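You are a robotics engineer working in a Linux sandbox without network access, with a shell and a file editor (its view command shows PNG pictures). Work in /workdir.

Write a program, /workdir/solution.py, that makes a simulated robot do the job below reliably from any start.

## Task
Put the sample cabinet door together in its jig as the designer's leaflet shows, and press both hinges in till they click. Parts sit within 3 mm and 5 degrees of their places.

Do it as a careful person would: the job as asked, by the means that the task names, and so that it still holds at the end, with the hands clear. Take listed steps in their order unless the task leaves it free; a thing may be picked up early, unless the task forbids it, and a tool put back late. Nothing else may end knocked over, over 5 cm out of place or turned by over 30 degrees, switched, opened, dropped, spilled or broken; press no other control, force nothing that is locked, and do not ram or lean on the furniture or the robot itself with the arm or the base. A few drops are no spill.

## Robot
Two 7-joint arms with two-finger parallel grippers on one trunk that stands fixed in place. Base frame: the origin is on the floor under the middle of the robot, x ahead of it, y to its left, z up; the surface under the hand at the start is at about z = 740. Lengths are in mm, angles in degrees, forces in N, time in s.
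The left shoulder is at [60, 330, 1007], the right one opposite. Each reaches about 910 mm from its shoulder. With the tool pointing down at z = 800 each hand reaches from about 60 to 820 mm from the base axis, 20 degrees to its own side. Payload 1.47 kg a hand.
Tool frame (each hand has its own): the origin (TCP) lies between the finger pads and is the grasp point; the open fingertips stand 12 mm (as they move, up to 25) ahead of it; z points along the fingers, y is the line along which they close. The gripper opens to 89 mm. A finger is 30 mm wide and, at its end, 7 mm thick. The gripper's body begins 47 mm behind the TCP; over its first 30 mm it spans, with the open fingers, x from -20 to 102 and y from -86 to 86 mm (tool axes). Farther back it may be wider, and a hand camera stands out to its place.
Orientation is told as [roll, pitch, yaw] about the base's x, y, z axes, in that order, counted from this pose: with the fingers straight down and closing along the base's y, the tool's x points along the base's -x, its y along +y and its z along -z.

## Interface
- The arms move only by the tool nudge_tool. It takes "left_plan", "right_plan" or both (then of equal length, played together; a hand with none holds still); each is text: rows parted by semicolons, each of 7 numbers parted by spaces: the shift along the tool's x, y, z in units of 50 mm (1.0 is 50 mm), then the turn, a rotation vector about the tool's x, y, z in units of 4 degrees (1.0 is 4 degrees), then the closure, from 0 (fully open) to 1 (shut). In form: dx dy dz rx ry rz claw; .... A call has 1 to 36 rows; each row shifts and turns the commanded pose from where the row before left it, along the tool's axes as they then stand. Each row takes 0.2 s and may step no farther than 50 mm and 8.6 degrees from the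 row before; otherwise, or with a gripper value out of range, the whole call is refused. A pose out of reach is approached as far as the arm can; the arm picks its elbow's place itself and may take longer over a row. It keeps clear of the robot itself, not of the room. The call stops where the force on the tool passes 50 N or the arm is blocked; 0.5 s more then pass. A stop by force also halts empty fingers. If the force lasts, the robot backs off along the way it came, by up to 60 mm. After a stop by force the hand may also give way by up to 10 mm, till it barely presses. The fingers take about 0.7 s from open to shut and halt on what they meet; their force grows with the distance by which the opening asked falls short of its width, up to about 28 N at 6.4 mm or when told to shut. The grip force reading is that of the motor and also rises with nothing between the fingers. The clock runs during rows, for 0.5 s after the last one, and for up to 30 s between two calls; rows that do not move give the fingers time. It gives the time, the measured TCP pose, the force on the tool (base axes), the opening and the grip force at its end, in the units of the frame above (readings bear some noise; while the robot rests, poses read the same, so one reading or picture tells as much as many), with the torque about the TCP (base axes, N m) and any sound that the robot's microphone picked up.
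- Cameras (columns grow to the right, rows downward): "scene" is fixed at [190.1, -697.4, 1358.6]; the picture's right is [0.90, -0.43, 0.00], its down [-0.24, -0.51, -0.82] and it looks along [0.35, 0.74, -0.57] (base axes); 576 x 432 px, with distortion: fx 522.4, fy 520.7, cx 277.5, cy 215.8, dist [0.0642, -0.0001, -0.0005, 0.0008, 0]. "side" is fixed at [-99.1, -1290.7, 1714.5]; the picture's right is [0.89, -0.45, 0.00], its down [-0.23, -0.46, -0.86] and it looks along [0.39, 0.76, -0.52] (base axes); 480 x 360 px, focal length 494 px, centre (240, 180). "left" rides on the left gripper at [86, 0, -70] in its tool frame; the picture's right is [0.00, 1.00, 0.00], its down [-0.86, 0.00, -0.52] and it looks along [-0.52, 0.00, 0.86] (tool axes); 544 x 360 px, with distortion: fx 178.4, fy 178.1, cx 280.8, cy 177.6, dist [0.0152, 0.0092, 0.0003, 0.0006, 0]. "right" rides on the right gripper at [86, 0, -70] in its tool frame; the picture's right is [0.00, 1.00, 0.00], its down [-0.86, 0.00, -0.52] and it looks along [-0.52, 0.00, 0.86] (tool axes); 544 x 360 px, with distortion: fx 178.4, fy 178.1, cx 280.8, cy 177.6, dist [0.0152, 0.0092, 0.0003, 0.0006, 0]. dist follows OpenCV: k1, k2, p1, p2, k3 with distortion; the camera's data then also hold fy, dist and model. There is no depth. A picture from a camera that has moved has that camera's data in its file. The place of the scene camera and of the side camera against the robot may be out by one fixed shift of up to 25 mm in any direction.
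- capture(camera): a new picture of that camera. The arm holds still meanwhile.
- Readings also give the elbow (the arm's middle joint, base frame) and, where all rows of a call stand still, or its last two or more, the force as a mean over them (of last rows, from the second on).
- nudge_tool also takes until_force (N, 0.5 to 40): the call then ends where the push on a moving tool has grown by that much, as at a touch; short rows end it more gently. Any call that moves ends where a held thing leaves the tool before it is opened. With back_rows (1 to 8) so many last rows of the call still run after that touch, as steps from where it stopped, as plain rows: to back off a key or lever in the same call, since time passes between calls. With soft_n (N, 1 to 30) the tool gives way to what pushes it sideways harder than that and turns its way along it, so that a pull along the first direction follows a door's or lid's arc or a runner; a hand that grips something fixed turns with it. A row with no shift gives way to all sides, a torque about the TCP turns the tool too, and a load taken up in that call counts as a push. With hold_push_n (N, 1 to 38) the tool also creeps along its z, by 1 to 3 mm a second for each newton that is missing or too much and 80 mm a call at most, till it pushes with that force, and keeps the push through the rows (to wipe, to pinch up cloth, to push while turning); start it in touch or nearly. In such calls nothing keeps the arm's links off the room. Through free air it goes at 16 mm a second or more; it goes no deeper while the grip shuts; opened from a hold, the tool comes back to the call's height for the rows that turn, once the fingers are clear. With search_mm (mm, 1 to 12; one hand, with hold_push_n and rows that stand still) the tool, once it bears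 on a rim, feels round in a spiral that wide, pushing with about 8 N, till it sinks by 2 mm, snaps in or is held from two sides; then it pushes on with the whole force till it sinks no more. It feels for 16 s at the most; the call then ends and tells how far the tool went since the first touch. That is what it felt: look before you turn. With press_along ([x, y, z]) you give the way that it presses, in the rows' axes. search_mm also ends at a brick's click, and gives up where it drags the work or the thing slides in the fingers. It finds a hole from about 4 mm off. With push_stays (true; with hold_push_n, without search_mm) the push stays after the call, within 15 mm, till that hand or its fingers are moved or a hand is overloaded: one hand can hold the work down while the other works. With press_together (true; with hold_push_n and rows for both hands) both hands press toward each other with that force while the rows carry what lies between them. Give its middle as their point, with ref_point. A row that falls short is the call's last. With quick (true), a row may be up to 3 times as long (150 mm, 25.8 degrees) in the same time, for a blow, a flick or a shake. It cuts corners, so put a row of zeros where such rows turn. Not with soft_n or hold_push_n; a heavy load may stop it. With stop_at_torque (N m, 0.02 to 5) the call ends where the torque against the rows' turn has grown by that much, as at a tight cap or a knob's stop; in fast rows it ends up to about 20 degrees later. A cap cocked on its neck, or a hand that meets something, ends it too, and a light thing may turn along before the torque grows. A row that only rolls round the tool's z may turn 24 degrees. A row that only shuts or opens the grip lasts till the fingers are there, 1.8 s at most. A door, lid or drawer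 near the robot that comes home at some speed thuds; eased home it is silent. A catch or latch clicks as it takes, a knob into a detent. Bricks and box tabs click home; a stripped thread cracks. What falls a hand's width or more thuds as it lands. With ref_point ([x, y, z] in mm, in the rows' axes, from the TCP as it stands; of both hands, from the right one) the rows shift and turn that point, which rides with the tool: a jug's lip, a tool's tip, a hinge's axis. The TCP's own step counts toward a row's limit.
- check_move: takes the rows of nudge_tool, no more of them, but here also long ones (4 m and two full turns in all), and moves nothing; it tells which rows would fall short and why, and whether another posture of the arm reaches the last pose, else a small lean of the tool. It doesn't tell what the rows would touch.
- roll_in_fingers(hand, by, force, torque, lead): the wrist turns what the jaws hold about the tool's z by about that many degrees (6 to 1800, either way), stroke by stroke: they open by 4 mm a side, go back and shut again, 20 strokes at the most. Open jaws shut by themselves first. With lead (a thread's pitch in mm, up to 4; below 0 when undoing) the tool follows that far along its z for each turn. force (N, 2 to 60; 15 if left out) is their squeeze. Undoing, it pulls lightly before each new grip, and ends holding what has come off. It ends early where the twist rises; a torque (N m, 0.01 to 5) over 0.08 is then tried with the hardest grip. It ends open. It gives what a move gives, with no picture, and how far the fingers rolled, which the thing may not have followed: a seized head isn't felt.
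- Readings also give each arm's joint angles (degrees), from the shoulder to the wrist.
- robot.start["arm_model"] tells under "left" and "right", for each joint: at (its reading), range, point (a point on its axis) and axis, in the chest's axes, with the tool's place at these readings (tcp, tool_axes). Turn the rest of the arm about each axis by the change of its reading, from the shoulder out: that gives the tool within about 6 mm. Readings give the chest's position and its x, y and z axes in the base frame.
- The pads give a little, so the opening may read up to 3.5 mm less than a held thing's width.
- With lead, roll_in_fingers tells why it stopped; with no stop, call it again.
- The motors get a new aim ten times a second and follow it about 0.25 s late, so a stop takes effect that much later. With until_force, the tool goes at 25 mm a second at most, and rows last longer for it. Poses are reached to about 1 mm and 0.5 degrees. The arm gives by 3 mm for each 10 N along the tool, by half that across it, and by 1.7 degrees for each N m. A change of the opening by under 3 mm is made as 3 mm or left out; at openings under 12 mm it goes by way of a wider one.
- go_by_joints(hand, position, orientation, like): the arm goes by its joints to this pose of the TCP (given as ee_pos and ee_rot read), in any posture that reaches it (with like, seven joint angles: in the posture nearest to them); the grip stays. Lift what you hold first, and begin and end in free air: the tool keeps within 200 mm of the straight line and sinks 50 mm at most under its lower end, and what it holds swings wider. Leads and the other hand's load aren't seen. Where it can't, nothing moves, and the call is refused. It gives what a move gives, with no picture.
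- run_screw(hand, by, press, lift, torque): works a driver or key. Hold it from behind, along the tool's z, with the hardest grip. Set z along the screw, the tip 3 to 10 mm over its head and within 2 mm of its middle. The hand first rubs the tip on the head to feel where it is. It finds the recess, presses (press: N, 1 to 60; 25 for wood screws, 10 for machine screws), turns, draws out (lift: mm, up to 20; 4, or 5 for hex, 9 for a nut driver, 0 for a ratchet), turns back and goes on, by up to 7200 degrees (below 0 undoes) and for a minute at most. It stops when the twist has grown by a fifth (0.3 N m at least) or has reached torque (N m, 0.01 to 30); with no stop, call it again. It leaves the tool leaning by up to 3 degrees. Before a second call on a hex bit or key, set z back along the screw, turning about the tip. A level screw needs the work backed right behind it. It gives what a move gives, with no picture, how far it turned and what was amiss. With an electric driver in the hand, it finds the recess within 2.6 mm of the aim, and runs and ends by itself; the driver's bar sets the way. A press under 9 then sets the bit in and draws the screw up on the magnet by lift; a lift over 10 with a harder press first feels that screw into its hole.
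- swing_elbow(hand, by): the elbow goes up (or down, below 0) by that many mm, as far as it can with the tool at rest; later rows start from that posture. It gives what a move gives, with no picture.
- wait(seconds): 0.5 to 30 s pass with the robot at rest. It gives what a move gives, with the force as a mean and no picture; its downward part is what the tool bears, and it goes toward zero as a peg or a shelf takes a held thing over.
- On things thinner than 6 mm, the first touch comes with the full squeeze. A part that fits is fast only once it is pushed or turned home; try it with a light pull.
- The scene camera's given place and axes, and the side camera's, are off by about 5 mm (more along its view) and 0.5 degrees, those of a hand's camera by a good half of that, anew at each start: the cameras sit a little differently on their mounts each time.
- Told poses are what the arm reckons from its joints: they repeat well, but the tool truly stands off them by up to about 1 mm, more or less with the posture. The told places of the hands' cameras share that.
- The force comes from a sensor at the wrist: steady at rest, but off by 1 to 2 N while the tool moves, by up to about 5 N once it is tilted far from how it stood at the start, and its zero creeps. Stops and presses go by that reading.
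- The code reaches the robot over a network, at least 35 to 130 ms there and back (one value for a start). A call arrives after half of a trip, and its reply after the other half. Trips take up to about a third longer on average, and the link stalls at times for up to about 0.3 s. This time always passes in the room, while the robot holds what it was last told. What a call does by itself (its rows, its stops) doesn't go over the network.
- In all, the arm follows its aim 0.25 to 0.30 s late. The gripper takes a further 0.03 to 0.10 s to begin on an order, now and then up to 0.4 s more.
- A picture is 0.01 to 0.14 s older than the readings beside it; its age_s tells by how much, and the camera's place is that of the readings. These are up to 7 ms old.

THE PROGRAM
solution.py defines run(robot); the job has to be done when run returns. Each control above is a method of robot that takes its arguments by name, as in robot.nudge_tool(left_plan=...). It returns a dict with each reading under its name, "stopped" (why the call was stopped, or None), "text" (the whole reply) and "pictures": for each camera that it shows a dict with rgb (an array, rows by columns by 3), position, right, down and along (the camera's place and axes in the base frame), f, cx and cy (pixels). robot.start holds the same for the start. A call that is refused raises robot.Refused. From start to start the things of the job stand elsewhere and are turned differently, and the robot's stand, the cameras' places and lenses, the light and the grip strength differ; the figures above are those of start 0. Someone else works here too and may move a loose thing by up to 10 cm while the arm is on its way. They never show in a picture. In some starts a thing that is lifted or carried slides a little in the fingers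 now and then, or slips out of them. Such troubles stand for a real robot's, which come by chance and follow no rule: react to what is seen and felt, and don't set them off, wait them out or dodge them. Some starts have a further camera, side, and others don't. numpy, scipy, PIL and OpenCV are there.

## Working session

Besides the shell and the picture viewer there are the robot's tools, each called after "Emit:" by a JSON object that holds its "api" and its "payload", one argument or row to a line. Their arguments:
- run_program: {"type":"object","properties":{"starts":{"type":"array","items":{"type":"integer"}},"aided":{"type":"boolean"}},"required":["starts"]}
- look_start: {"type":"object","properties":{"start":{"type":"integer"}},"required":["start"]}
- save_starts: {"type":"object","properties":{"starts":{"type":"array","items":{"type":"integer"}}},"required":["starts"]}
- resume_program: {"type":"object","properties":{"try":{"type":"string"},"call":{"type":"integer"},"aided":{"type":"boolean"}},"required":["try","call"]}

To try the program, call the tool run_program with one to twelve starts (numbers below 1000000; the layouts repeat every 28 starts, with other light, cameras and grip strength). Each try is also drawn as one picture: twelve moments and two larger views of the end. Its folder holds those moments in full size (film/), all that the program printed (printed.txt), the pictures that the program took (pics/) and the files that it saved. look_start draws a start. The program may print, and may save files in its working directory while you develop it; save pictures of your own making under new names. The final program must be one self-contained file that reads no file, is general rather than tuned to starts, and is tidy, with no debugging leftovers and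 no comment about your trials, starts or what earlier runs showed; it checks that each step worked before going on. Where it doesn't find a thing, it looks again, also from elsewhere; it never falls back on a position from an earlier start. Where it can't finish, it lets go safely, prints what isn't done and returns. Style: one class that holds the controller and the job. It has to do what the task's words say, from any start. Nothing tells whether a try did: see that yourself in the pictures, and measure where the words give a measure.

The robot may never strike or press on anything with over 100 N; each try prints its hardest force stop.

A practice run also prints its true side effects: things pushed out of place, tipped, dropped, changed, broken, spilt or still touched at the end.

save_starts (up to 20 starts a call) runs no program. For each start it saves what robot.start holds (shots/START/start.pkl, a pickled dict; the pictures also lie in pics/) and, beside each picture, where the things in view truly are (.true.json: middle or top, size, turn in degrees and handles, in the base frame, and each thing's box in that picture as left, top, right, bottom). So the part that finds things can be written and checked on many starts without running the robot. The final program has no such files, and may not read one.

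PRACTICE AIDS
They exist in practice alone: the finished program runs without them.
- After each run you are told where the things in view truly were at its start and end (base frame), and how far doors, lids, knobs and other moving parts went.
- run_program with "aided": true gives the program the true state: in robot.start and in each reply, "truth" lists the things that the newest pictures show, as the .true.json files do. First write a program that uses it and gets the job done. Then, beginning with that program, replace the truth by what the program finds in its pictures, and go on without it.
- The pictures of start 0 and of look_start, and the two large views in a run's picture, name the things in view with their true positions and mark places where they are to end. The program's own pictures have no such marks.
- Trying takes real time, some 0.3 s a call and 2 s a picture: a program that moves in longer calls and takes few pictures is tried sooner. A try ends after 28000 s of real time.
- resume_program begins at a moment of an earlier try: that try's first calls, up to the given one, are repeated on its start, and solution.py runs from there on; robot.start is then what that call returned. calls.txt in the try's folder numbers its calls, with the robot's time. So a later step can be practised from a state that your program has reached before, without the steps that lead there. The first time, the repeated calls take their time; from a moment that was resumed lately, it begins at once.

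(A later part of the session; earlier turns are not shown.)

View /workdir/v/a.png

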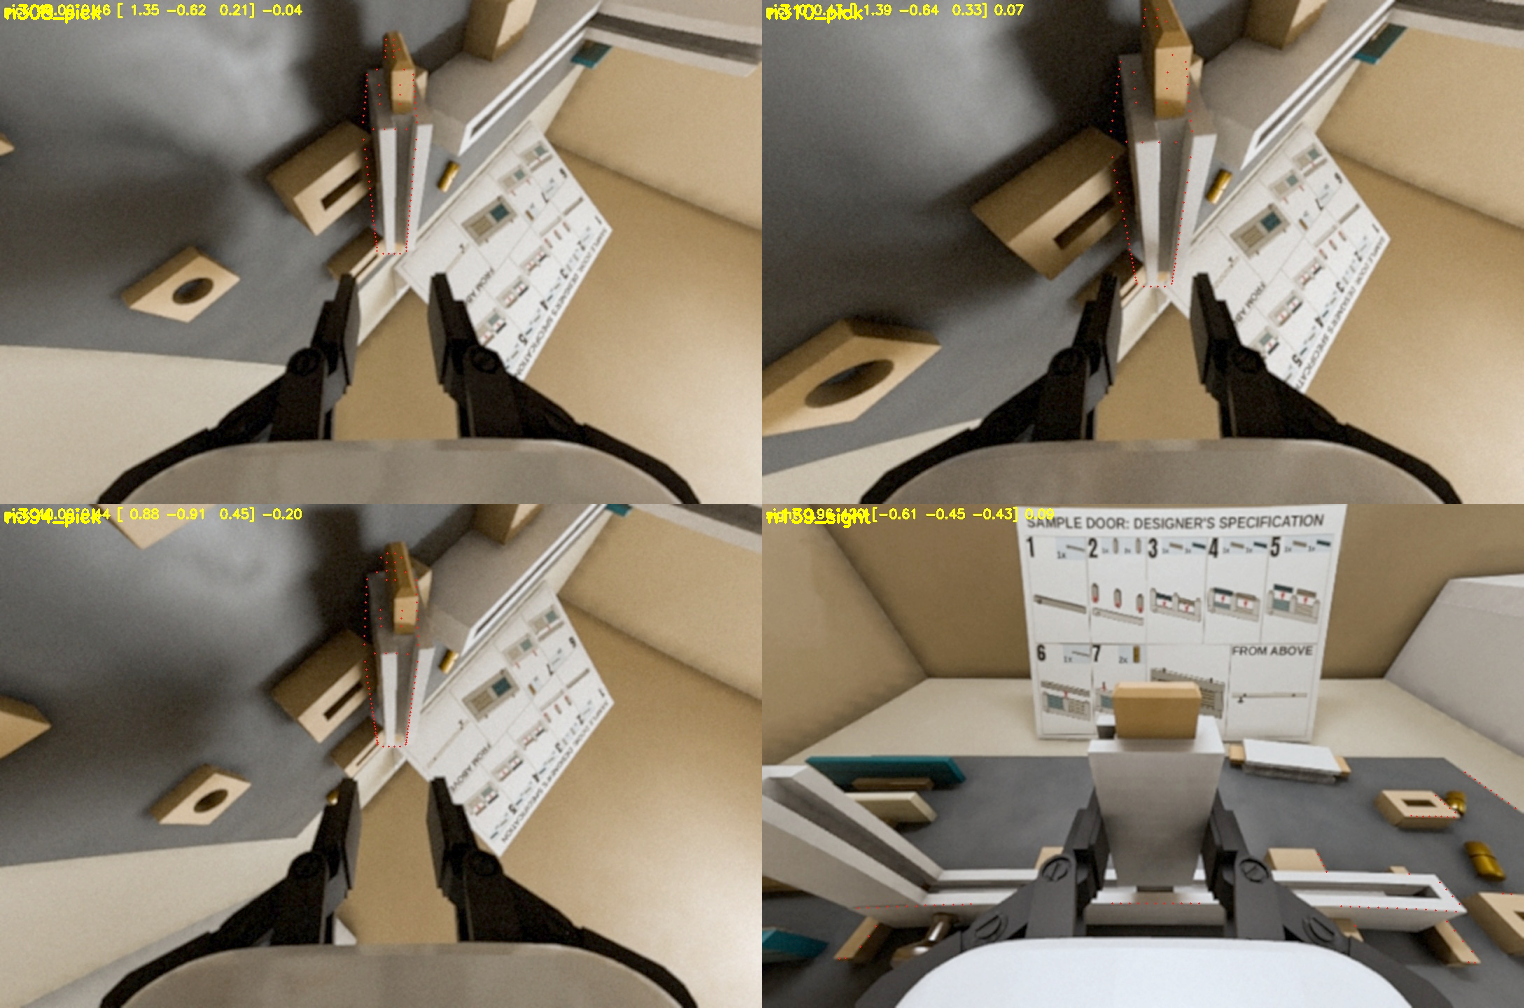

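```bash
cd /workdir && ls && wc -l src/*.py && cat build.sh && cat src/a_const.py src/b_geom.py
```

```text
__pycache__
build.sh
dev
dv.py
e1.py
e2.py
e3.py
e4.py
ed.py
geo.py
meas.py
mont.py
pics
rs.sh
runs
shots
solution.py
src
start0
t1.py
t10.py
t11.py
t12.py
t2.py
t3.py
t4.py
t5.py
t6.py
t7.py
t8.py
t9.py
tr.sh
trace.txt
truth.py
v
    18 src/a_const.py
   175 src/b_geom.py
   144 src/c_arm.py
   181 src/d_vision.py
    87 src/e_shapes.py
   520 src/f_find.py
    81 src/g_grips.py
    50 src/h_seats.py
   345 src/m_control.py
   179 src/n_plan.py
   127 src/o_handle.py
    85 src/p_job.py
   149 src/q_hands.py
   162 src/r_job.py
  2303 total
#!/bin/bash
# usage: build.sh [devtail.py ...]
cd /workdir; cat src/*.py > solution.py
for f in "$@"; do cat $f >> solution.py; done
python3 -m py_compile solution.py && wc -l solution.py
"""Assembles the sample cabinet door in its jig and presses both hinges in.

Lengths are in mm. A pose is a 4x4 matrix. A box is a pose whose axes are scaled to its half
sizes, so a pose times a stack of boxes moves them. The jig's frame has its origin on the board
under the middle of the knob stile, x away from the robot and y toward the knob.
"""
import copy
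import itertools
from types import SimpleNamespace

import cv2
import numpy as np
from scipy.sparse.csgraph import dijkstra
from scipy.spatial.transform import Rotation

HANDS = ("left", "right")
X, Y, Z = np.eye(3)
TOOL_DOWN = np.diag([-1.0, 1.0, -1.0])


# ------------------------------------------------------------------------------------ geometry

def pose(position=(0, 0, 0), rotation=None):
    result = np.eye(4)
    result[:3, 3] = position
    if rotation is not None:
        result[:3, :3] = rotation
    return result


def shift(x=0.0, y=0.0, z=0.0):
    return pose((x, y, z))


def turn(axis, degrees):
    return pose(rotation=Rotation.from_rotvec(np.multiply(axis, degrees), degrees=True).as_matrix())


def inverse(frame):
    return np.linalg.inv(frame)


def apply(frame, points):
    """Points moved by one pose, or by each of a stack of poses."""
    points = np.asarray(points, float)
    origin = frame[..., :3, 3] if points.ndim == 1 else frame[..., None, :3, 3]
    return points @ np.swapaxes(frame[..., :3, :3], -1, -2) + origin


def unit(vector):
    vector = np.asarray(vector, float)
    return vector / np.linalg.norm(vector, axis=-1, keepdims=True).clip(1e-9)


def twisted(frame, twist):
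    """The pose shifted along, and turned (radians) about, its own axes."""
    return frame @ pose(twist[:3], Rotation.from_rotvec(twist[3:]).as_matrix())


def twist_between(start, end):
    step = inverse(start) @ end
    return np.r_[step[:3, 3], Rotation.from_matrix(step[:3, :3]).as_rotvec()]


def apart(first, second):
    """Distance and angle (degrees) between two poses."""
    twist = twist_between(first, second)
    return np.linalg.norm(twist[:3]), np.degrees(np.linalg.norm(twist[3:]))


def box(x, y, z):
    """A box from its ranges along the axes; a single number is a range either side of zero."""
    spans = np.array([(-span, span) if np.isscalar(span) else span for span in (x, y, z)], float)
    return pose(spans.mean(1), np.diag(np.abs(spans[:, 1] - spans[:, 0]) / 2))


def box_parts(boxes):
    half = np.linalg.norm(boxes[..., :3, :3], axis=-2)
    return boxes[..., :3, 3], boxes[..., :3, :3] / half[..., None, :], half


def box_skin(boxes, spacing):
    """Points that cover the faces of the boxes."""
    points = []
    for solid in boxes:
        half = box_parts(solid)[2]
        ticks = [np.linspace(-1, 1, int(np.ceil(2 * h / spacing)) + 1) for h in half]
        grid = np.stack(np.meshgrid(*ticks), -1).reshape(-1, 3)
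        points.append(apply(solid, grid[np.abs(grid).max(1) == 1]))
    return np.concatenate(points)


def box_distance(points, boxes, limit):
    """Each point's signed distance to the nearest box, told no farther than the limit."""
    flat = np.ascontiguousarray(points.reshape(-1, 3).T, np.float32)
    nearest = np.full(flat.shape[1], limit, np.float32)
    low, high = flat.min(1), flat.max(1)
    for centre, axes, half in zip(*box_parts(boxes)):
        extent = np.abs(axes) @ half + limit
        if (centre - extent > high).any() or (centre + extent < low).any():
            continue
        near = np.flatnonzero(flat[2] < np.float32(centre[2] + extent[2]))
        for axis in (1, 0):
            near = near[np.abs(flat[axis, near] - np.float32(centre[axis])) < extent[axis]]
        over = np.abs(axes.T @ (flat[:, near] - centre[:, None])) - half[:, None]
        distance = np.linalg.norm(over.clip(0), axis=0) + over.max(0, initial=-np.inf).clip(max=0)
        nearest[near] = np.minimum(nearest[near], distance)
    return nearest.reshape(points.shape[:-1])


def box_gaps(movers, sweeps, boxes, limit=12.0):
    """How far each mover stays from the boxes at least, while it is shifted by its sweep."""
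    sweeps = np.broadcast_to(sweeps, movers.shape[:-2] + (3,)).reshape(-1, 3, 1) / 2
    flat = movers.reshape(-1, 4, 4)[:, :3]
    spans = np.concatenate([flat[..., :3], sweeps, flat[..., 3:] + sweeps], 2).T.astype(np.float32, order="C")
    extents = np.abs(spans[:4]).sum(0) + limit
    low, high = spans[4] - extents, spans[4] + extents
    lowest, highest = low.min(1, initial=np.inf), high.max(1, initial=-np.inf)
    gaps = np.full(len(flat), limit)
    first, second = np.triu_indices(4, 1)
    for centre, axes, half in zip(*(values.astype(np.float32) for values in box_parts(boxes))):
        bottom, top = centre - np.abs(axes) @ half, centre + np.abs(axes) @ half
        if (bottom > highest).any() or (top < lowest).any():
            continue
        near = np.flatnonzero(((low < top[:, None]) & (high > bottom[:, None])).all(0) & (gaps > 0))
        local = axes.T @ spans[..., near]
        edges, offsets = local[:4], local[4] - (centre @ axes)[:, None]
        beyond = np.abs(offsets) - half[:, None]
        faces = (beyond - np.abs(edges).sum(0)).max(0)
        open_cases = (faces < gaps[near]) & (beyond.max(0) > 0) & ((beyond > -50).sum(0) > 1)
        edges, offsets = edges[..., open_cases], offsets[:, open_cases]
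        normals = np.concatenate([np.cross(edges[first], edges[second], axis=1)]
                                 + [np.cross(axis, edges, axisb=1, axisc=1) for axis in np.eye(3, dtype=np.float32)])
        reach = half @ np.abs(normals) + sum(np.abs((normals * edge).sum(1)) for edge in edges)
        others = (np.abs((normals * offsets).sum(1)) - reach) / np.sqrt((normals ** 2).sum(1) + 1e-6)
        faces[open_cases] = np.maximum(faces[open_cases], others.max(0))
        gaps[near] = np.minimum(gaps[near], faces)
    return gaps.reshape(movers.shape[:-2])


def shrunk(boxes, by):
    _, axes, half = box_parts(boxes)
    result = boxes.copy()
    result[..., :3, :3] = axes * (half - by).clip(0.5)[..., None, :]
    return result


def hidden(eye, points, boxes, grow=0.0):
    """Which points the boxes hide from the eye."""
    if not len(boxes) or not len(points):
        return np.zeros(len(points), bool)
    centre, axes, half = box_parts(boxes)
    start = np.einsum("bi,bij->bj", eye - centre, axes)[:, :, None]
    way = np.swapaxes(axes, 1, 2) @ (points - eye).T
    way[np.abs(way) < 1e-9] = 1e-9
    middle, spread = -start / way, (half + grow)[:, :, None] / np.abs(way)
    enter, leave = (middle - spread).max(1), (middle + spread).min(1)
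    return ((enter < leave) & (enter < 1) & (enter > 0)).any(0)


def first_hits(eye, sights, boxes):
    """How far each line of sight goes before it meets a box, and the index of that box."""
    depths, hits = np.full(len(sights), 2000, np.float32), np.full(len(sights), len(boxes))
    for index, (centre, axes, half) in enumerate(zip(*box_parts(boxes))):
        ways = np.float32(axes.T @ sights.T)
        ways[np.abs(ways) < 1e-9] = 1e-9
        middle = np.float32((centre - eye) @ axes)[:, None] / ways
        spread = np.float32(half)[:, None] / np.abs(ways)
        enter, leave = (middle - spread).max(0), (middle + spread).min(0)
        nearer = (enter < leave) & (enter > 0) & (enter < depths)
        depths[nearer], hits[nearer] = enter[nearer], index
    return depths, hits


def box_edges(solid, top_only=False):
    corners = np.array(list(itertools.product((-1, 1), repeat=3)))
    pairs = [(a, b) for a, b in itertools.combinations(corners, 2)
             if (a != b).sum() == 1 and (not top_only or a[2] == b[2] == 1)]
    return apply(solid, np.reshape(pairs, (-1, 3))).reshape(-1, 2, 3)


def edge_samples(edges, spacing):
    """Points along the edges, clear of their ends, with the edges' directions."""
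    points, tangents = [], []
    for start, end in edges:
        count = max(1, round(np.linalg.norm(end - start) / spacing))
        points.append(start + ((np.arange(count) + 1) / (count + 1))[:, None] * (end - start))
        tangents.append(np.tile(unit(end - start), (count, 1)))
    return np.concatenate(points), np.concatenate(tangents)


def other_hand(hand):
    return HANDS[1 - HANDS.index(hand)]
```

```bash
cd /workdir && cat src/c_arm.py src/d_vision.py
```

```text
# ------------------------------------------------------------------------------------- the arms

# Balls that fill the links of the upright right arm: joints before the link, middle from the
# shoulder, radius. The left arm is its mirror image.
LINK_BALLS = np.array([
    (0, 0, 0, -200, 62), (0, 0, 0, -100, 55), (1, 0, 0, 0, 58), (2, 0, 70, 0, 52),
    (2, 0, 70, 90, 50), (2, 0, 10, 140, 52), (3, 0, 0, 200, 52), (3, 45, 55, 250, 48),
    (3, 52, 55, 293, 48), (4, 52, -10, 293, 48), (4, 52, -78, 293, 46), (4, 15, -78, 345, 44),
    (4, -25, -70, 400, 46), (4, -25, 0, 415, 50), (5, -25, 0, 490, 47), (5, -25, -45, 545, 40),
    (5, -25, -58, 590, 36), (5, -25, -55, 635, 42), (6, -25, 5, 635, 46), (6, -65, 0, 635, 46),
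    (6, -101, 0, 625, 47), (6, -101, 0, 680, 44), (7, -101, 0, 720, 48)], float)
JOINT_WEIGHTS = np.array([1.5, 1.5, 1.2, 1.2, 0.7, 0.7, 0.3])
ARM_REACH = 649.0
WRIST_LENGTH, WRIST_OFFSET = 247.0, 76.0
FULL_OPENING = 88.8
CAMERA_MOUNT = pose((86.2, 0, -69.9), Rotation.from_euler("ZX", (90, -31.14), degrees=True).as_matrix())


def fingertip(opening):
    """How far the fingertips stand ahead of the TCP."""
    return np.sqrt(55.0 ** 2 - (opening / 2 - 9) ** 2) - 29.9


def gripper_boxes(opening):
    """The gripper in its tool frame: the two pads first, the camera last."""
    gap, tip = opening / 2, fingertip(opening)
    fingers = [((-15, 15), (gap, gap + 7), (tip - 38, tip)),
               ((-12, 12), (gap + 5, gap + 9.5), (tip - 38, tip - 9)),
               ((-15, 15), (gap - 1, gap + 21), (tip - 62, tip - 36)),
               ((-9, 9), (gap + 10, gap + 32), (tip - 70, tip - 52)),
               ((-9, 9), (40, 52 + 0.77 * gap), (-90, tip - 63))]
    solids = [box(x, np.multiply(side, y), z) for x, y, z in fingers for side in (-1, 1)]
    return np.array(solids + [
        box(21, 50, (-80, -47)), box(31, 50, (-115, -80)), box(38, 48, (-150, -115)),
        box((-59, -30), 16, (-135, -87)), box((30, 85), 7, (-140, -85)),
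        CAMERA_MOUNT @ box(14, 13, (-28, 0))])


def gripper_sweep(first, last):
    """The room that the gripper needs while its opening goes from one width to another."""
    openings = np.linspace(first, last, 2 + int(abs(last - first) / 30))
    return np.concatenate([gripper_boxes(opening)[:10] for opening in openings[1:]] + [gripper_boxes(first)])


def arm_model(told, chest, mirrored):
    axes = unit(told["axis"])
    cross = np.swapaxes(np.cross(axes[:, None], np.eye(3)), 1, 2)
    left, _, right = np.linalg.svd(np.transpose(told["tool_axes"]))
    arm = SimpleNamespace(
        at=np.array(told["at"]), range=np.array(told["range"]), axes=axes, cross=cross,
        points=np.add(told["point"], chest), tool=pose(np.add(told["tcp"], chest), left @ right),
        sign=-1.0 if mirrored else 1.0, ball_links=LINK_BALLS[:, 0].astype(int))
    upright = link_frames(arm, np.zeros((1, 7)))[0, arm.ball_links]
    middles = arm.points[0] + LINK_BALLS[:, 1:4] * (1, arm.sign, 1)
    arm.balls = np.einsum("bij,bj->bi", inverse(upright), np.c_[middles, np.ones(len(middles))])
    return arm


def link_frames(arm, joints):
    """For each posture, how the base and each of the seven links has moved from the told one."""
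    angles = np.radians(joints - arm.at)[..., None, None]
    rotations = (np.eye(3) + np.sin(angles) * arm.cross
                 + (1 - np.cos(angles)) * (arm.cross @ arm.cross))
    frames = np.tile(np.eye(4), (len(joints), 8, 1, 1))
    frames[:, 1:, :3, :3] = rotations
    frames[:, 1:, :3, 3] = arm.points - np.einsum("njab,jb->nja", rotations, arm.points)
    for link in range(2, 8):
        frames[:, link] = frames[:, link - 1] @ frames[:, link]
    return frames


def tool_poses(arm, joints):
    return link_frames(arm, joints)[:, 7] @ arm.tool


def link_balls(arm, joints):
    frames = link_frames(arm, joints)[:, arm.ball_links, :3]
    return np.einsum("nbij,bj->nbi", frames, arm.balls)


def tool_and_jacobian(arm, joints):
    """The tool's poses and their Jacobians, with 300 mm counted as one radian."""
    frames = link_frames(arm, joints)
    tool = frames[:, 7] @ arm.tool
    axes = np.einsum("njab,jb->nja", frames[:, :7, :3, :3], arm.axes)
    points = np.einsum("njab,jb->nja", frames[:, :7, :3, :3], arm.points) + frames[:, :7, :3, 3]
    linear = np.cross(axes, tool[:, None, :3, 3] - points) / 300
    return tool, np.swapaxes(np.concatenate([linear, axes], 2), 1, 2)


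def solve_joints(arm, targets, seeds, rounds=45):
    """Damped least squares from each seed to its target: the postures, and which arrived."""
    joints = np.array(seeds, float)
    arrived = np.zeros(len(joints), bool)
    for _ in range(rounds):
        busy = np.flatnonzero(~arrived)
        if not len(busy):
            break
        tool, jacobian = tool_and_jacobian(arm, joints[busy])
        goal = targets[busy]
        error = np.c_[(goal[:, :3, 3] - tool[:, :3, 3]) / 300, Rotation.from_matrix(
            goal[:, :3, :3] @ np.swapaxes(tool[:, :3, :3], 1, 2)).as_rotvec()]
        arrived[busy] = np.linalg.norm(error, axis=1) < 1e-3
        transposed = np.swapaxes(jacobian, 1, 2)
        step = (transposed @ np.linalg.solve(jacobian @ transposed + 1e-3 * np.eye(6),
                                             error[..., None]))[..., 0]
        step *= np.minimum(1, 0.4 / np.abs(step).max(1, keepdims=True).clip(1e-9))
        joints[busy] = np.clip(joints[busy] + np.degrees(step),
                               arm.range[:, 0] + 6, arm.range[:, 1] - 6)
    return joints, arrived


def within_reach(arm, targets):
    """A quick test: whether the wrist could lie within the arm's length of the shoulder."""
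    along = targets[:, :3, 2]
    offset = targets[:, :3, 3] - WRIST_LENGTH * along - arm.points[0]
    ahead = np.einsum("ni,ni->n", offset, along)
    aside = np.linalg.norm(offset - ahead[:, None] * along, axis=1)
    return np.hypot(ahead, aside - WRIST_OFFSET) < ARM_REACH - 4


def posture_seeds(arm, targets):
    """Elbow-up postures to start from, several for each target."""
    wrist = targets[:, :3, 3] - WRIST_LENGTH * targets[:, :3, 2] - arm.points[0]
    heading = arm.sign * np.degrees(np.arctan2(wrist[:, 1], wrist[:, 0]))
    shapes = np.array([(-0.7 * elbow, 25, elbow, 100, roll, bend, 0) for elbow in (0, -35, 35)
                       for roll, bend in ((0, 60), (0, -35), (105, 70), (-105, 70))], float)
    seeds = np.tile(shapes, (len(targets), 1, 1))
    seeds[..., 0] += heading[:, None]
    tools = tool_poses(arm, seeds.reshape(-1, 7)).reshape(len(targets), -1, 4, 4)
    left = np.swapaxes(tools[..., :3, :3], -1, -2) @ targets[:, None, :3, :3]
    roll = np.arctan2(left[..., 1, 0] - left[..., 0, 1], left[..., 0, 0] + left[..., 1, 1])
    seeds[..., 6] = np.clip(arm.sign * np.degrees(roll), -160, 160)
    return seeds


def posture_cost(arm, joints):
    """Small for postures far from the joints' ends and from singularities, elbow up."""
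    spare = np.minimum(joints - arm.range[:, 0], arm.range[:, 1] - joints)
    weakest = np.linalg.svd(tool_and_jacobian(arm, joints)[1], compute_uv=False)[:, -1]
    return ((((28 - spare).clip(0) / 12) ** 2).sum(1) + ((0.2 - weakest).clip(0) / 0.08) ** 2
            + (joints[:, 2] / 50) ** 2)


# --------------------------------------------------------------------------------------- seeing

# The outline of one open finger as its hand's camera sees it, in the tool's frame.
FINGER_OUTLINE = np.array([
    ((-14.1, 44.4, -20), (-14.1, 44.4, 7)), ((-11, 44.4, 9.8), (11, 44.4, 9.8)),
    ((14, 47.4, 11.2), (14, 50.9, 11.2)), ((15, 52.1, 2), (15, 52.1, 9)),
    ((12, 55.2, -22), (12, 55.2, -2))])


def make_view(picture, hand, tool, mount, opening):
    """A hand camera's picture, with the boxes of the gripper that stands in it."""
    image = np.asarray(picture["rgb"], np.float32)
    return SimpleNamespace(
        hand=hand, paint=None, image=image * np.float32(200 / np.percentile(image.max(2), 97)),
        tool=tool, camera=tool @ mount, gripper=tool @ gripper_boxes(opening)[:-2],
        focal=np.array([picture["f"], picture.get("fy", picture["f"])]),
        centre=np.array([picture["cx"], picture["cy"]]),
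        distortion=np.array(picture.get("dist", np.zeros(5)), float))


def project(view, points):
    """The pixels of points; those behind or far beside the camera fall outside the picture."""
    local = (points - view.camera[:3, 3]) @ view.camera[:3, :3]
    depth = local[..., 2].clip(1e-3)
    x, y = (local[..., 0] / depth).clip(-3, 3), (local[..., 1] / depth).clip(-3, 3)
    k1, k2, p1, p2, k3 = view.distortion
    square = x * x + y * y
    radial = 1 + square * (k1 + square * (k2 + square * k3))
    return view.centre + view.focal * np.stack([
        x * radial + 2 * p1 * x * y + p2 * (square + 2 * x * x),
        y * radial + 2 * p2 * x * y + p1 * (square + 2 * y * y)], -1)


def undistort(view, pixels):
    """Pixels as points on the plane one unit ahead of the camera."""
    matrix = np.array([(view.focal[0], 0, view.centre[0]), (0, view.focal[1], view.centre[1]), Z])
    pixels = np.asarray(pixels, float).reshape(-1, 1, 2)
    return cv2.undistortPoints(pixels, matrix, view.distortion).reshape(-1, 2)


def rays(view, pixels):
    flat = undistort(view, pixels)
    return unit(np.c_[flat, np.ones(len(flat))] @ view.camera[:3, :3].T)


def colours(view, pixels):
    grid = np.asarray(pixels, np.float32).reshape(len(pixels), -1, 2)
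    values = cv2.remap(view.image, grid, None, cv2.INTER_CUBIC, borderMode=cv2.BORDER_REPLICATE)
    return values.reshape(pixels.shape[:-1] + (3,))


def visible(view, points, solids):
    """Which points the picture shows, with the solids and the gripper in the way."""
    pixels = project(view, points)
    seen = ((pixels > 3) & (pixels < np.array(view.image.shape[1::-1]) - 4)).all(1)
    eye = view.camera[:3, 3]
    seen[seen] = ~hidden(eye, points[seen], view.gripper, grow=1.0)
    seen[seen] = ~hidden(eye, points[seen], solids, grow=-0.25)
    return seen


def edge_matches(view, points, tangents, reach):
    """Searches the picture across each model edge, up to reach pixels either way.

    Gives the pixels that each point moves across its edge per mm along the base's axes, and the
    offsets and weights of the three strongest edges found there. In a view with a paint, only
    edges that have this colour on one side count.
    """
    pixels = project(view, points[:, None] + np.r_[np.zeros((1, 3)), np.eye(3) * 0.1])
    slopes = (pixels[:, 1:] - pixels[:, :1]) / 0.1
    along = unit(np.einsum("ni,nij->nj", tangents, slopes))
    across = along[:, ::-1] * (1, -1)
    steps = np.arange(-reach - 1.5, reach + 1.51, 0.5)
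    strips = colours(view, pixels[:, 0, None, None] + steps[:, None] * across[:, None, None]
                     + np.array([-1.5, 0, 1.5])[:, None, None] * along[:, None, None])
    profile = strips.mean(1)
    rise = (profile[:, 4:] + profile[:, 3:-1] - profile[:, 1:-3] - profile[:, :-4]) / 3
    slant = np.linalg.norm(strips[:, 2, 2:-2] - strips[:, 0, 2:-2], axis=-1) / 3
    strength = np.linalg.norm(rise, axis=-1)
    before, middle, after = strength[:, :-2], strength[:, 1:-1], strength[:, 2:]
    peaks = np.where((middle > before) & (middle >= after), middle - 1.5 * slant[:, 1:-1], 0)
    if view.paint is not None:
        painted = (warmth(profile) / warmth(view.paint) > 0.5) & (profile[..., 1] > 0.6 * view.paint[1])
        peaks = peaks * (painted[:, :-6] | painted[:, 6:])
    offsets = steps[3:-3] + 0.25 * (before - after) / np.minimum(before - 2 * middle + after, -1e-6)
    best = np.argsort(-peaks, axis=1)[:, :3]
    peaks = (np.take_along_axis(peaks, best, 1) - 2).clip(0)
    offsets = np.where(peaks > 0, np.take_along_axis(offsets, best, 1), 99)
    return np.einsum("nij,nj->ni", slopes, across), offsets, peaks / (peaks + 10)


def twist_slopes(frame, points, slopes):
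    """How the edge offsets change with a twist of the frame that carries the points."""
    moment = np.cross(points - frame[:3, 3], slopes)
    return np.c_[slopes @ frame[:3, :3], moment @ frame[:3, :3]]


def robust_step(design, offsets, weights, spread, prior_step, prior_sigma):
    """The change that lays most model edges on picture edges, narrowing in from the spread."""
    step = np.zeros(design.shape[1])
    for sigma in spread * np.array([1, 1, 0.7, 0.5, 0.5]):
        misses = offsets - (design @ step)[:, None]
        belief = weights * np.exp(-0.5 * (misses / sigma) ** 2)
        belief *= weights / (belief.sum(1, keepdims=True) + 0.1) / (1 + sigma ** 2)
        information = design.T @ (design * belief.sum(1)[:, None]) + np.diag(prior_sigma ** -2.0)
        pull = design.T @ (belief * misses).sum(1) + (prior_step - step) / prior_sigma ** 2
        step += np.linalg.solve(information, pull)
    return step


def shape_matches(view, shape, frame, solids, reach):
    """The shape's edge points that the view shows, and their matches in it."""
    points, tangents = shape.outline(apply(inverse(frame), view.camera[:3, 3]))
    points, tangents = apply(frame, points), tangents @ frame[:3, :3].T
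    seen = visible(view, points, np.concatenate([solids, frame @ shape.screens]))
    if seen.sum() < 3:
        return np.zeros((0, 3)), np.zeros((0, 3)), np.zeros((0, 3)), np.zeros((0, 3))
    return (points[seen], *edge_matches(view, points[seen], tangents[seen], reach))


def fit_pose(views, shape, frame, solids, slack=(20, 20), reaches=(8, 4, 2, 2)):
    """Lays the shape on the pictures' edges. Slack is how far (mm, degrees) it may be off."""
    start = frame
    sigma = np.r_[np.broadcast_to(slack[0], 3), np.radians(np.broadcast_to(slack[1], 3))]
    for reach in reaches:
        matches = [shape_matches(view, shape, frame, solids, reach) for view in views]
        points, slopes, offsets, weights = map(np.concatenate, zip(*matches))
        frame = twisted(frame, robust_step(twist_slopes(frame, points, slopes), offsets, weights,
                                           reach / 2, twist_between(frame, start), sigma))
    return frame


def support(views, shape, frame, solids, tolerance=1.0):
    """The share of the shape's visible edge points that lie on edges, and their number."""
    matches = [shape_matches(view, shape, frame, solids, 2) for view in views]
    _, _, offsets, weights = map(np.concatenate, zip(*matches))
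    hits = ((np.abs(offsets) < tolerance) * (2 * weights).clip(0, 1)).max(1, initial=0)
    return hits.sum() / max(len(hits), 20), len(hits)


def calibrate(views, shape, frame, solids):
    """Fits a fixed shape together with the way each hand's camera sits on its mount.

    The shape settles how the cameras are turned, the open fingers how they are shifted.
    """
    mounts, start = dict.fromkeys(HANDS, CAMERA_MOUNT), frame
    fingers, directions = edge_samples(np.r_[FINGER_OUTLINE, FINGER_OUTLINE * (1, -1, 1)], 3)
    sigma = np.r_[[20, 20, 2], np.radians([0.1, 0.1, 3]), np.tile([3] * 3 + [0.005] * 3, 2)]
    for stage, reach in enumerate((8, 6, 4, 6, 4, 3, 2, 2)):
        rows = []
        for view in views:
            view.camera = view.tool @ mounts[view.hand]
            matches = [(1, *shape_matches(view, shape, frame, solids, reach))]
            if stage > 2:
                points = apply(view.tool, fingers)
                matches.append((0, points, *edge_matches(
                    view, points, directions @ view.tool[:3, :3].T, reach)))
            for on_shape, points, slopes, offsets, weights in matches:
                mount = -twist_slopes(view.camera, points, slopes)
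                rows.append((np.hstack([on_shape * twist_slopes(frame, points, slopes)]
                                       + [mount * (hand == view.hand) for hand in HANDS]),
                             offsets, weights))
        back = [twist_between(frame, start)] + [
            twist_between(mounts[hand], CAMERA_MOUNT) for hand in HANDS]
        step = robust_step(*map(np.concatenate, zip(*rows)), reach / 2, np.concatenate(back), sigma)
        frame = twisted(frame, step[:6])
        for hand, twist in zip(HANDS, step[6:].reshape(2, 6)):
            mounts[hand] = twisted(mounts[hand], twist)
    for view in views:
        view.camera = view.tool @ mounts[view.hand]
    return frame, mounts


def plan_view(view, frame, x_range, y_range, step):
    """The picture laid on the frame's xy plane, rows along x, and where it covers that plane."""
    x, y = np.meshgrid(np.arange(*x_range, step), np.arange(*y_range, step), indexing="ij")
    points = apply(frame, np.stack([x, y, np.zeros(x.shape)], -1).reshape(-1, 3))
    image = colours(view, project(view, points).reshape(x.shape + (2,)))
    return image, visible(view, points, NO_BOXES).reshape(x.shape)
```

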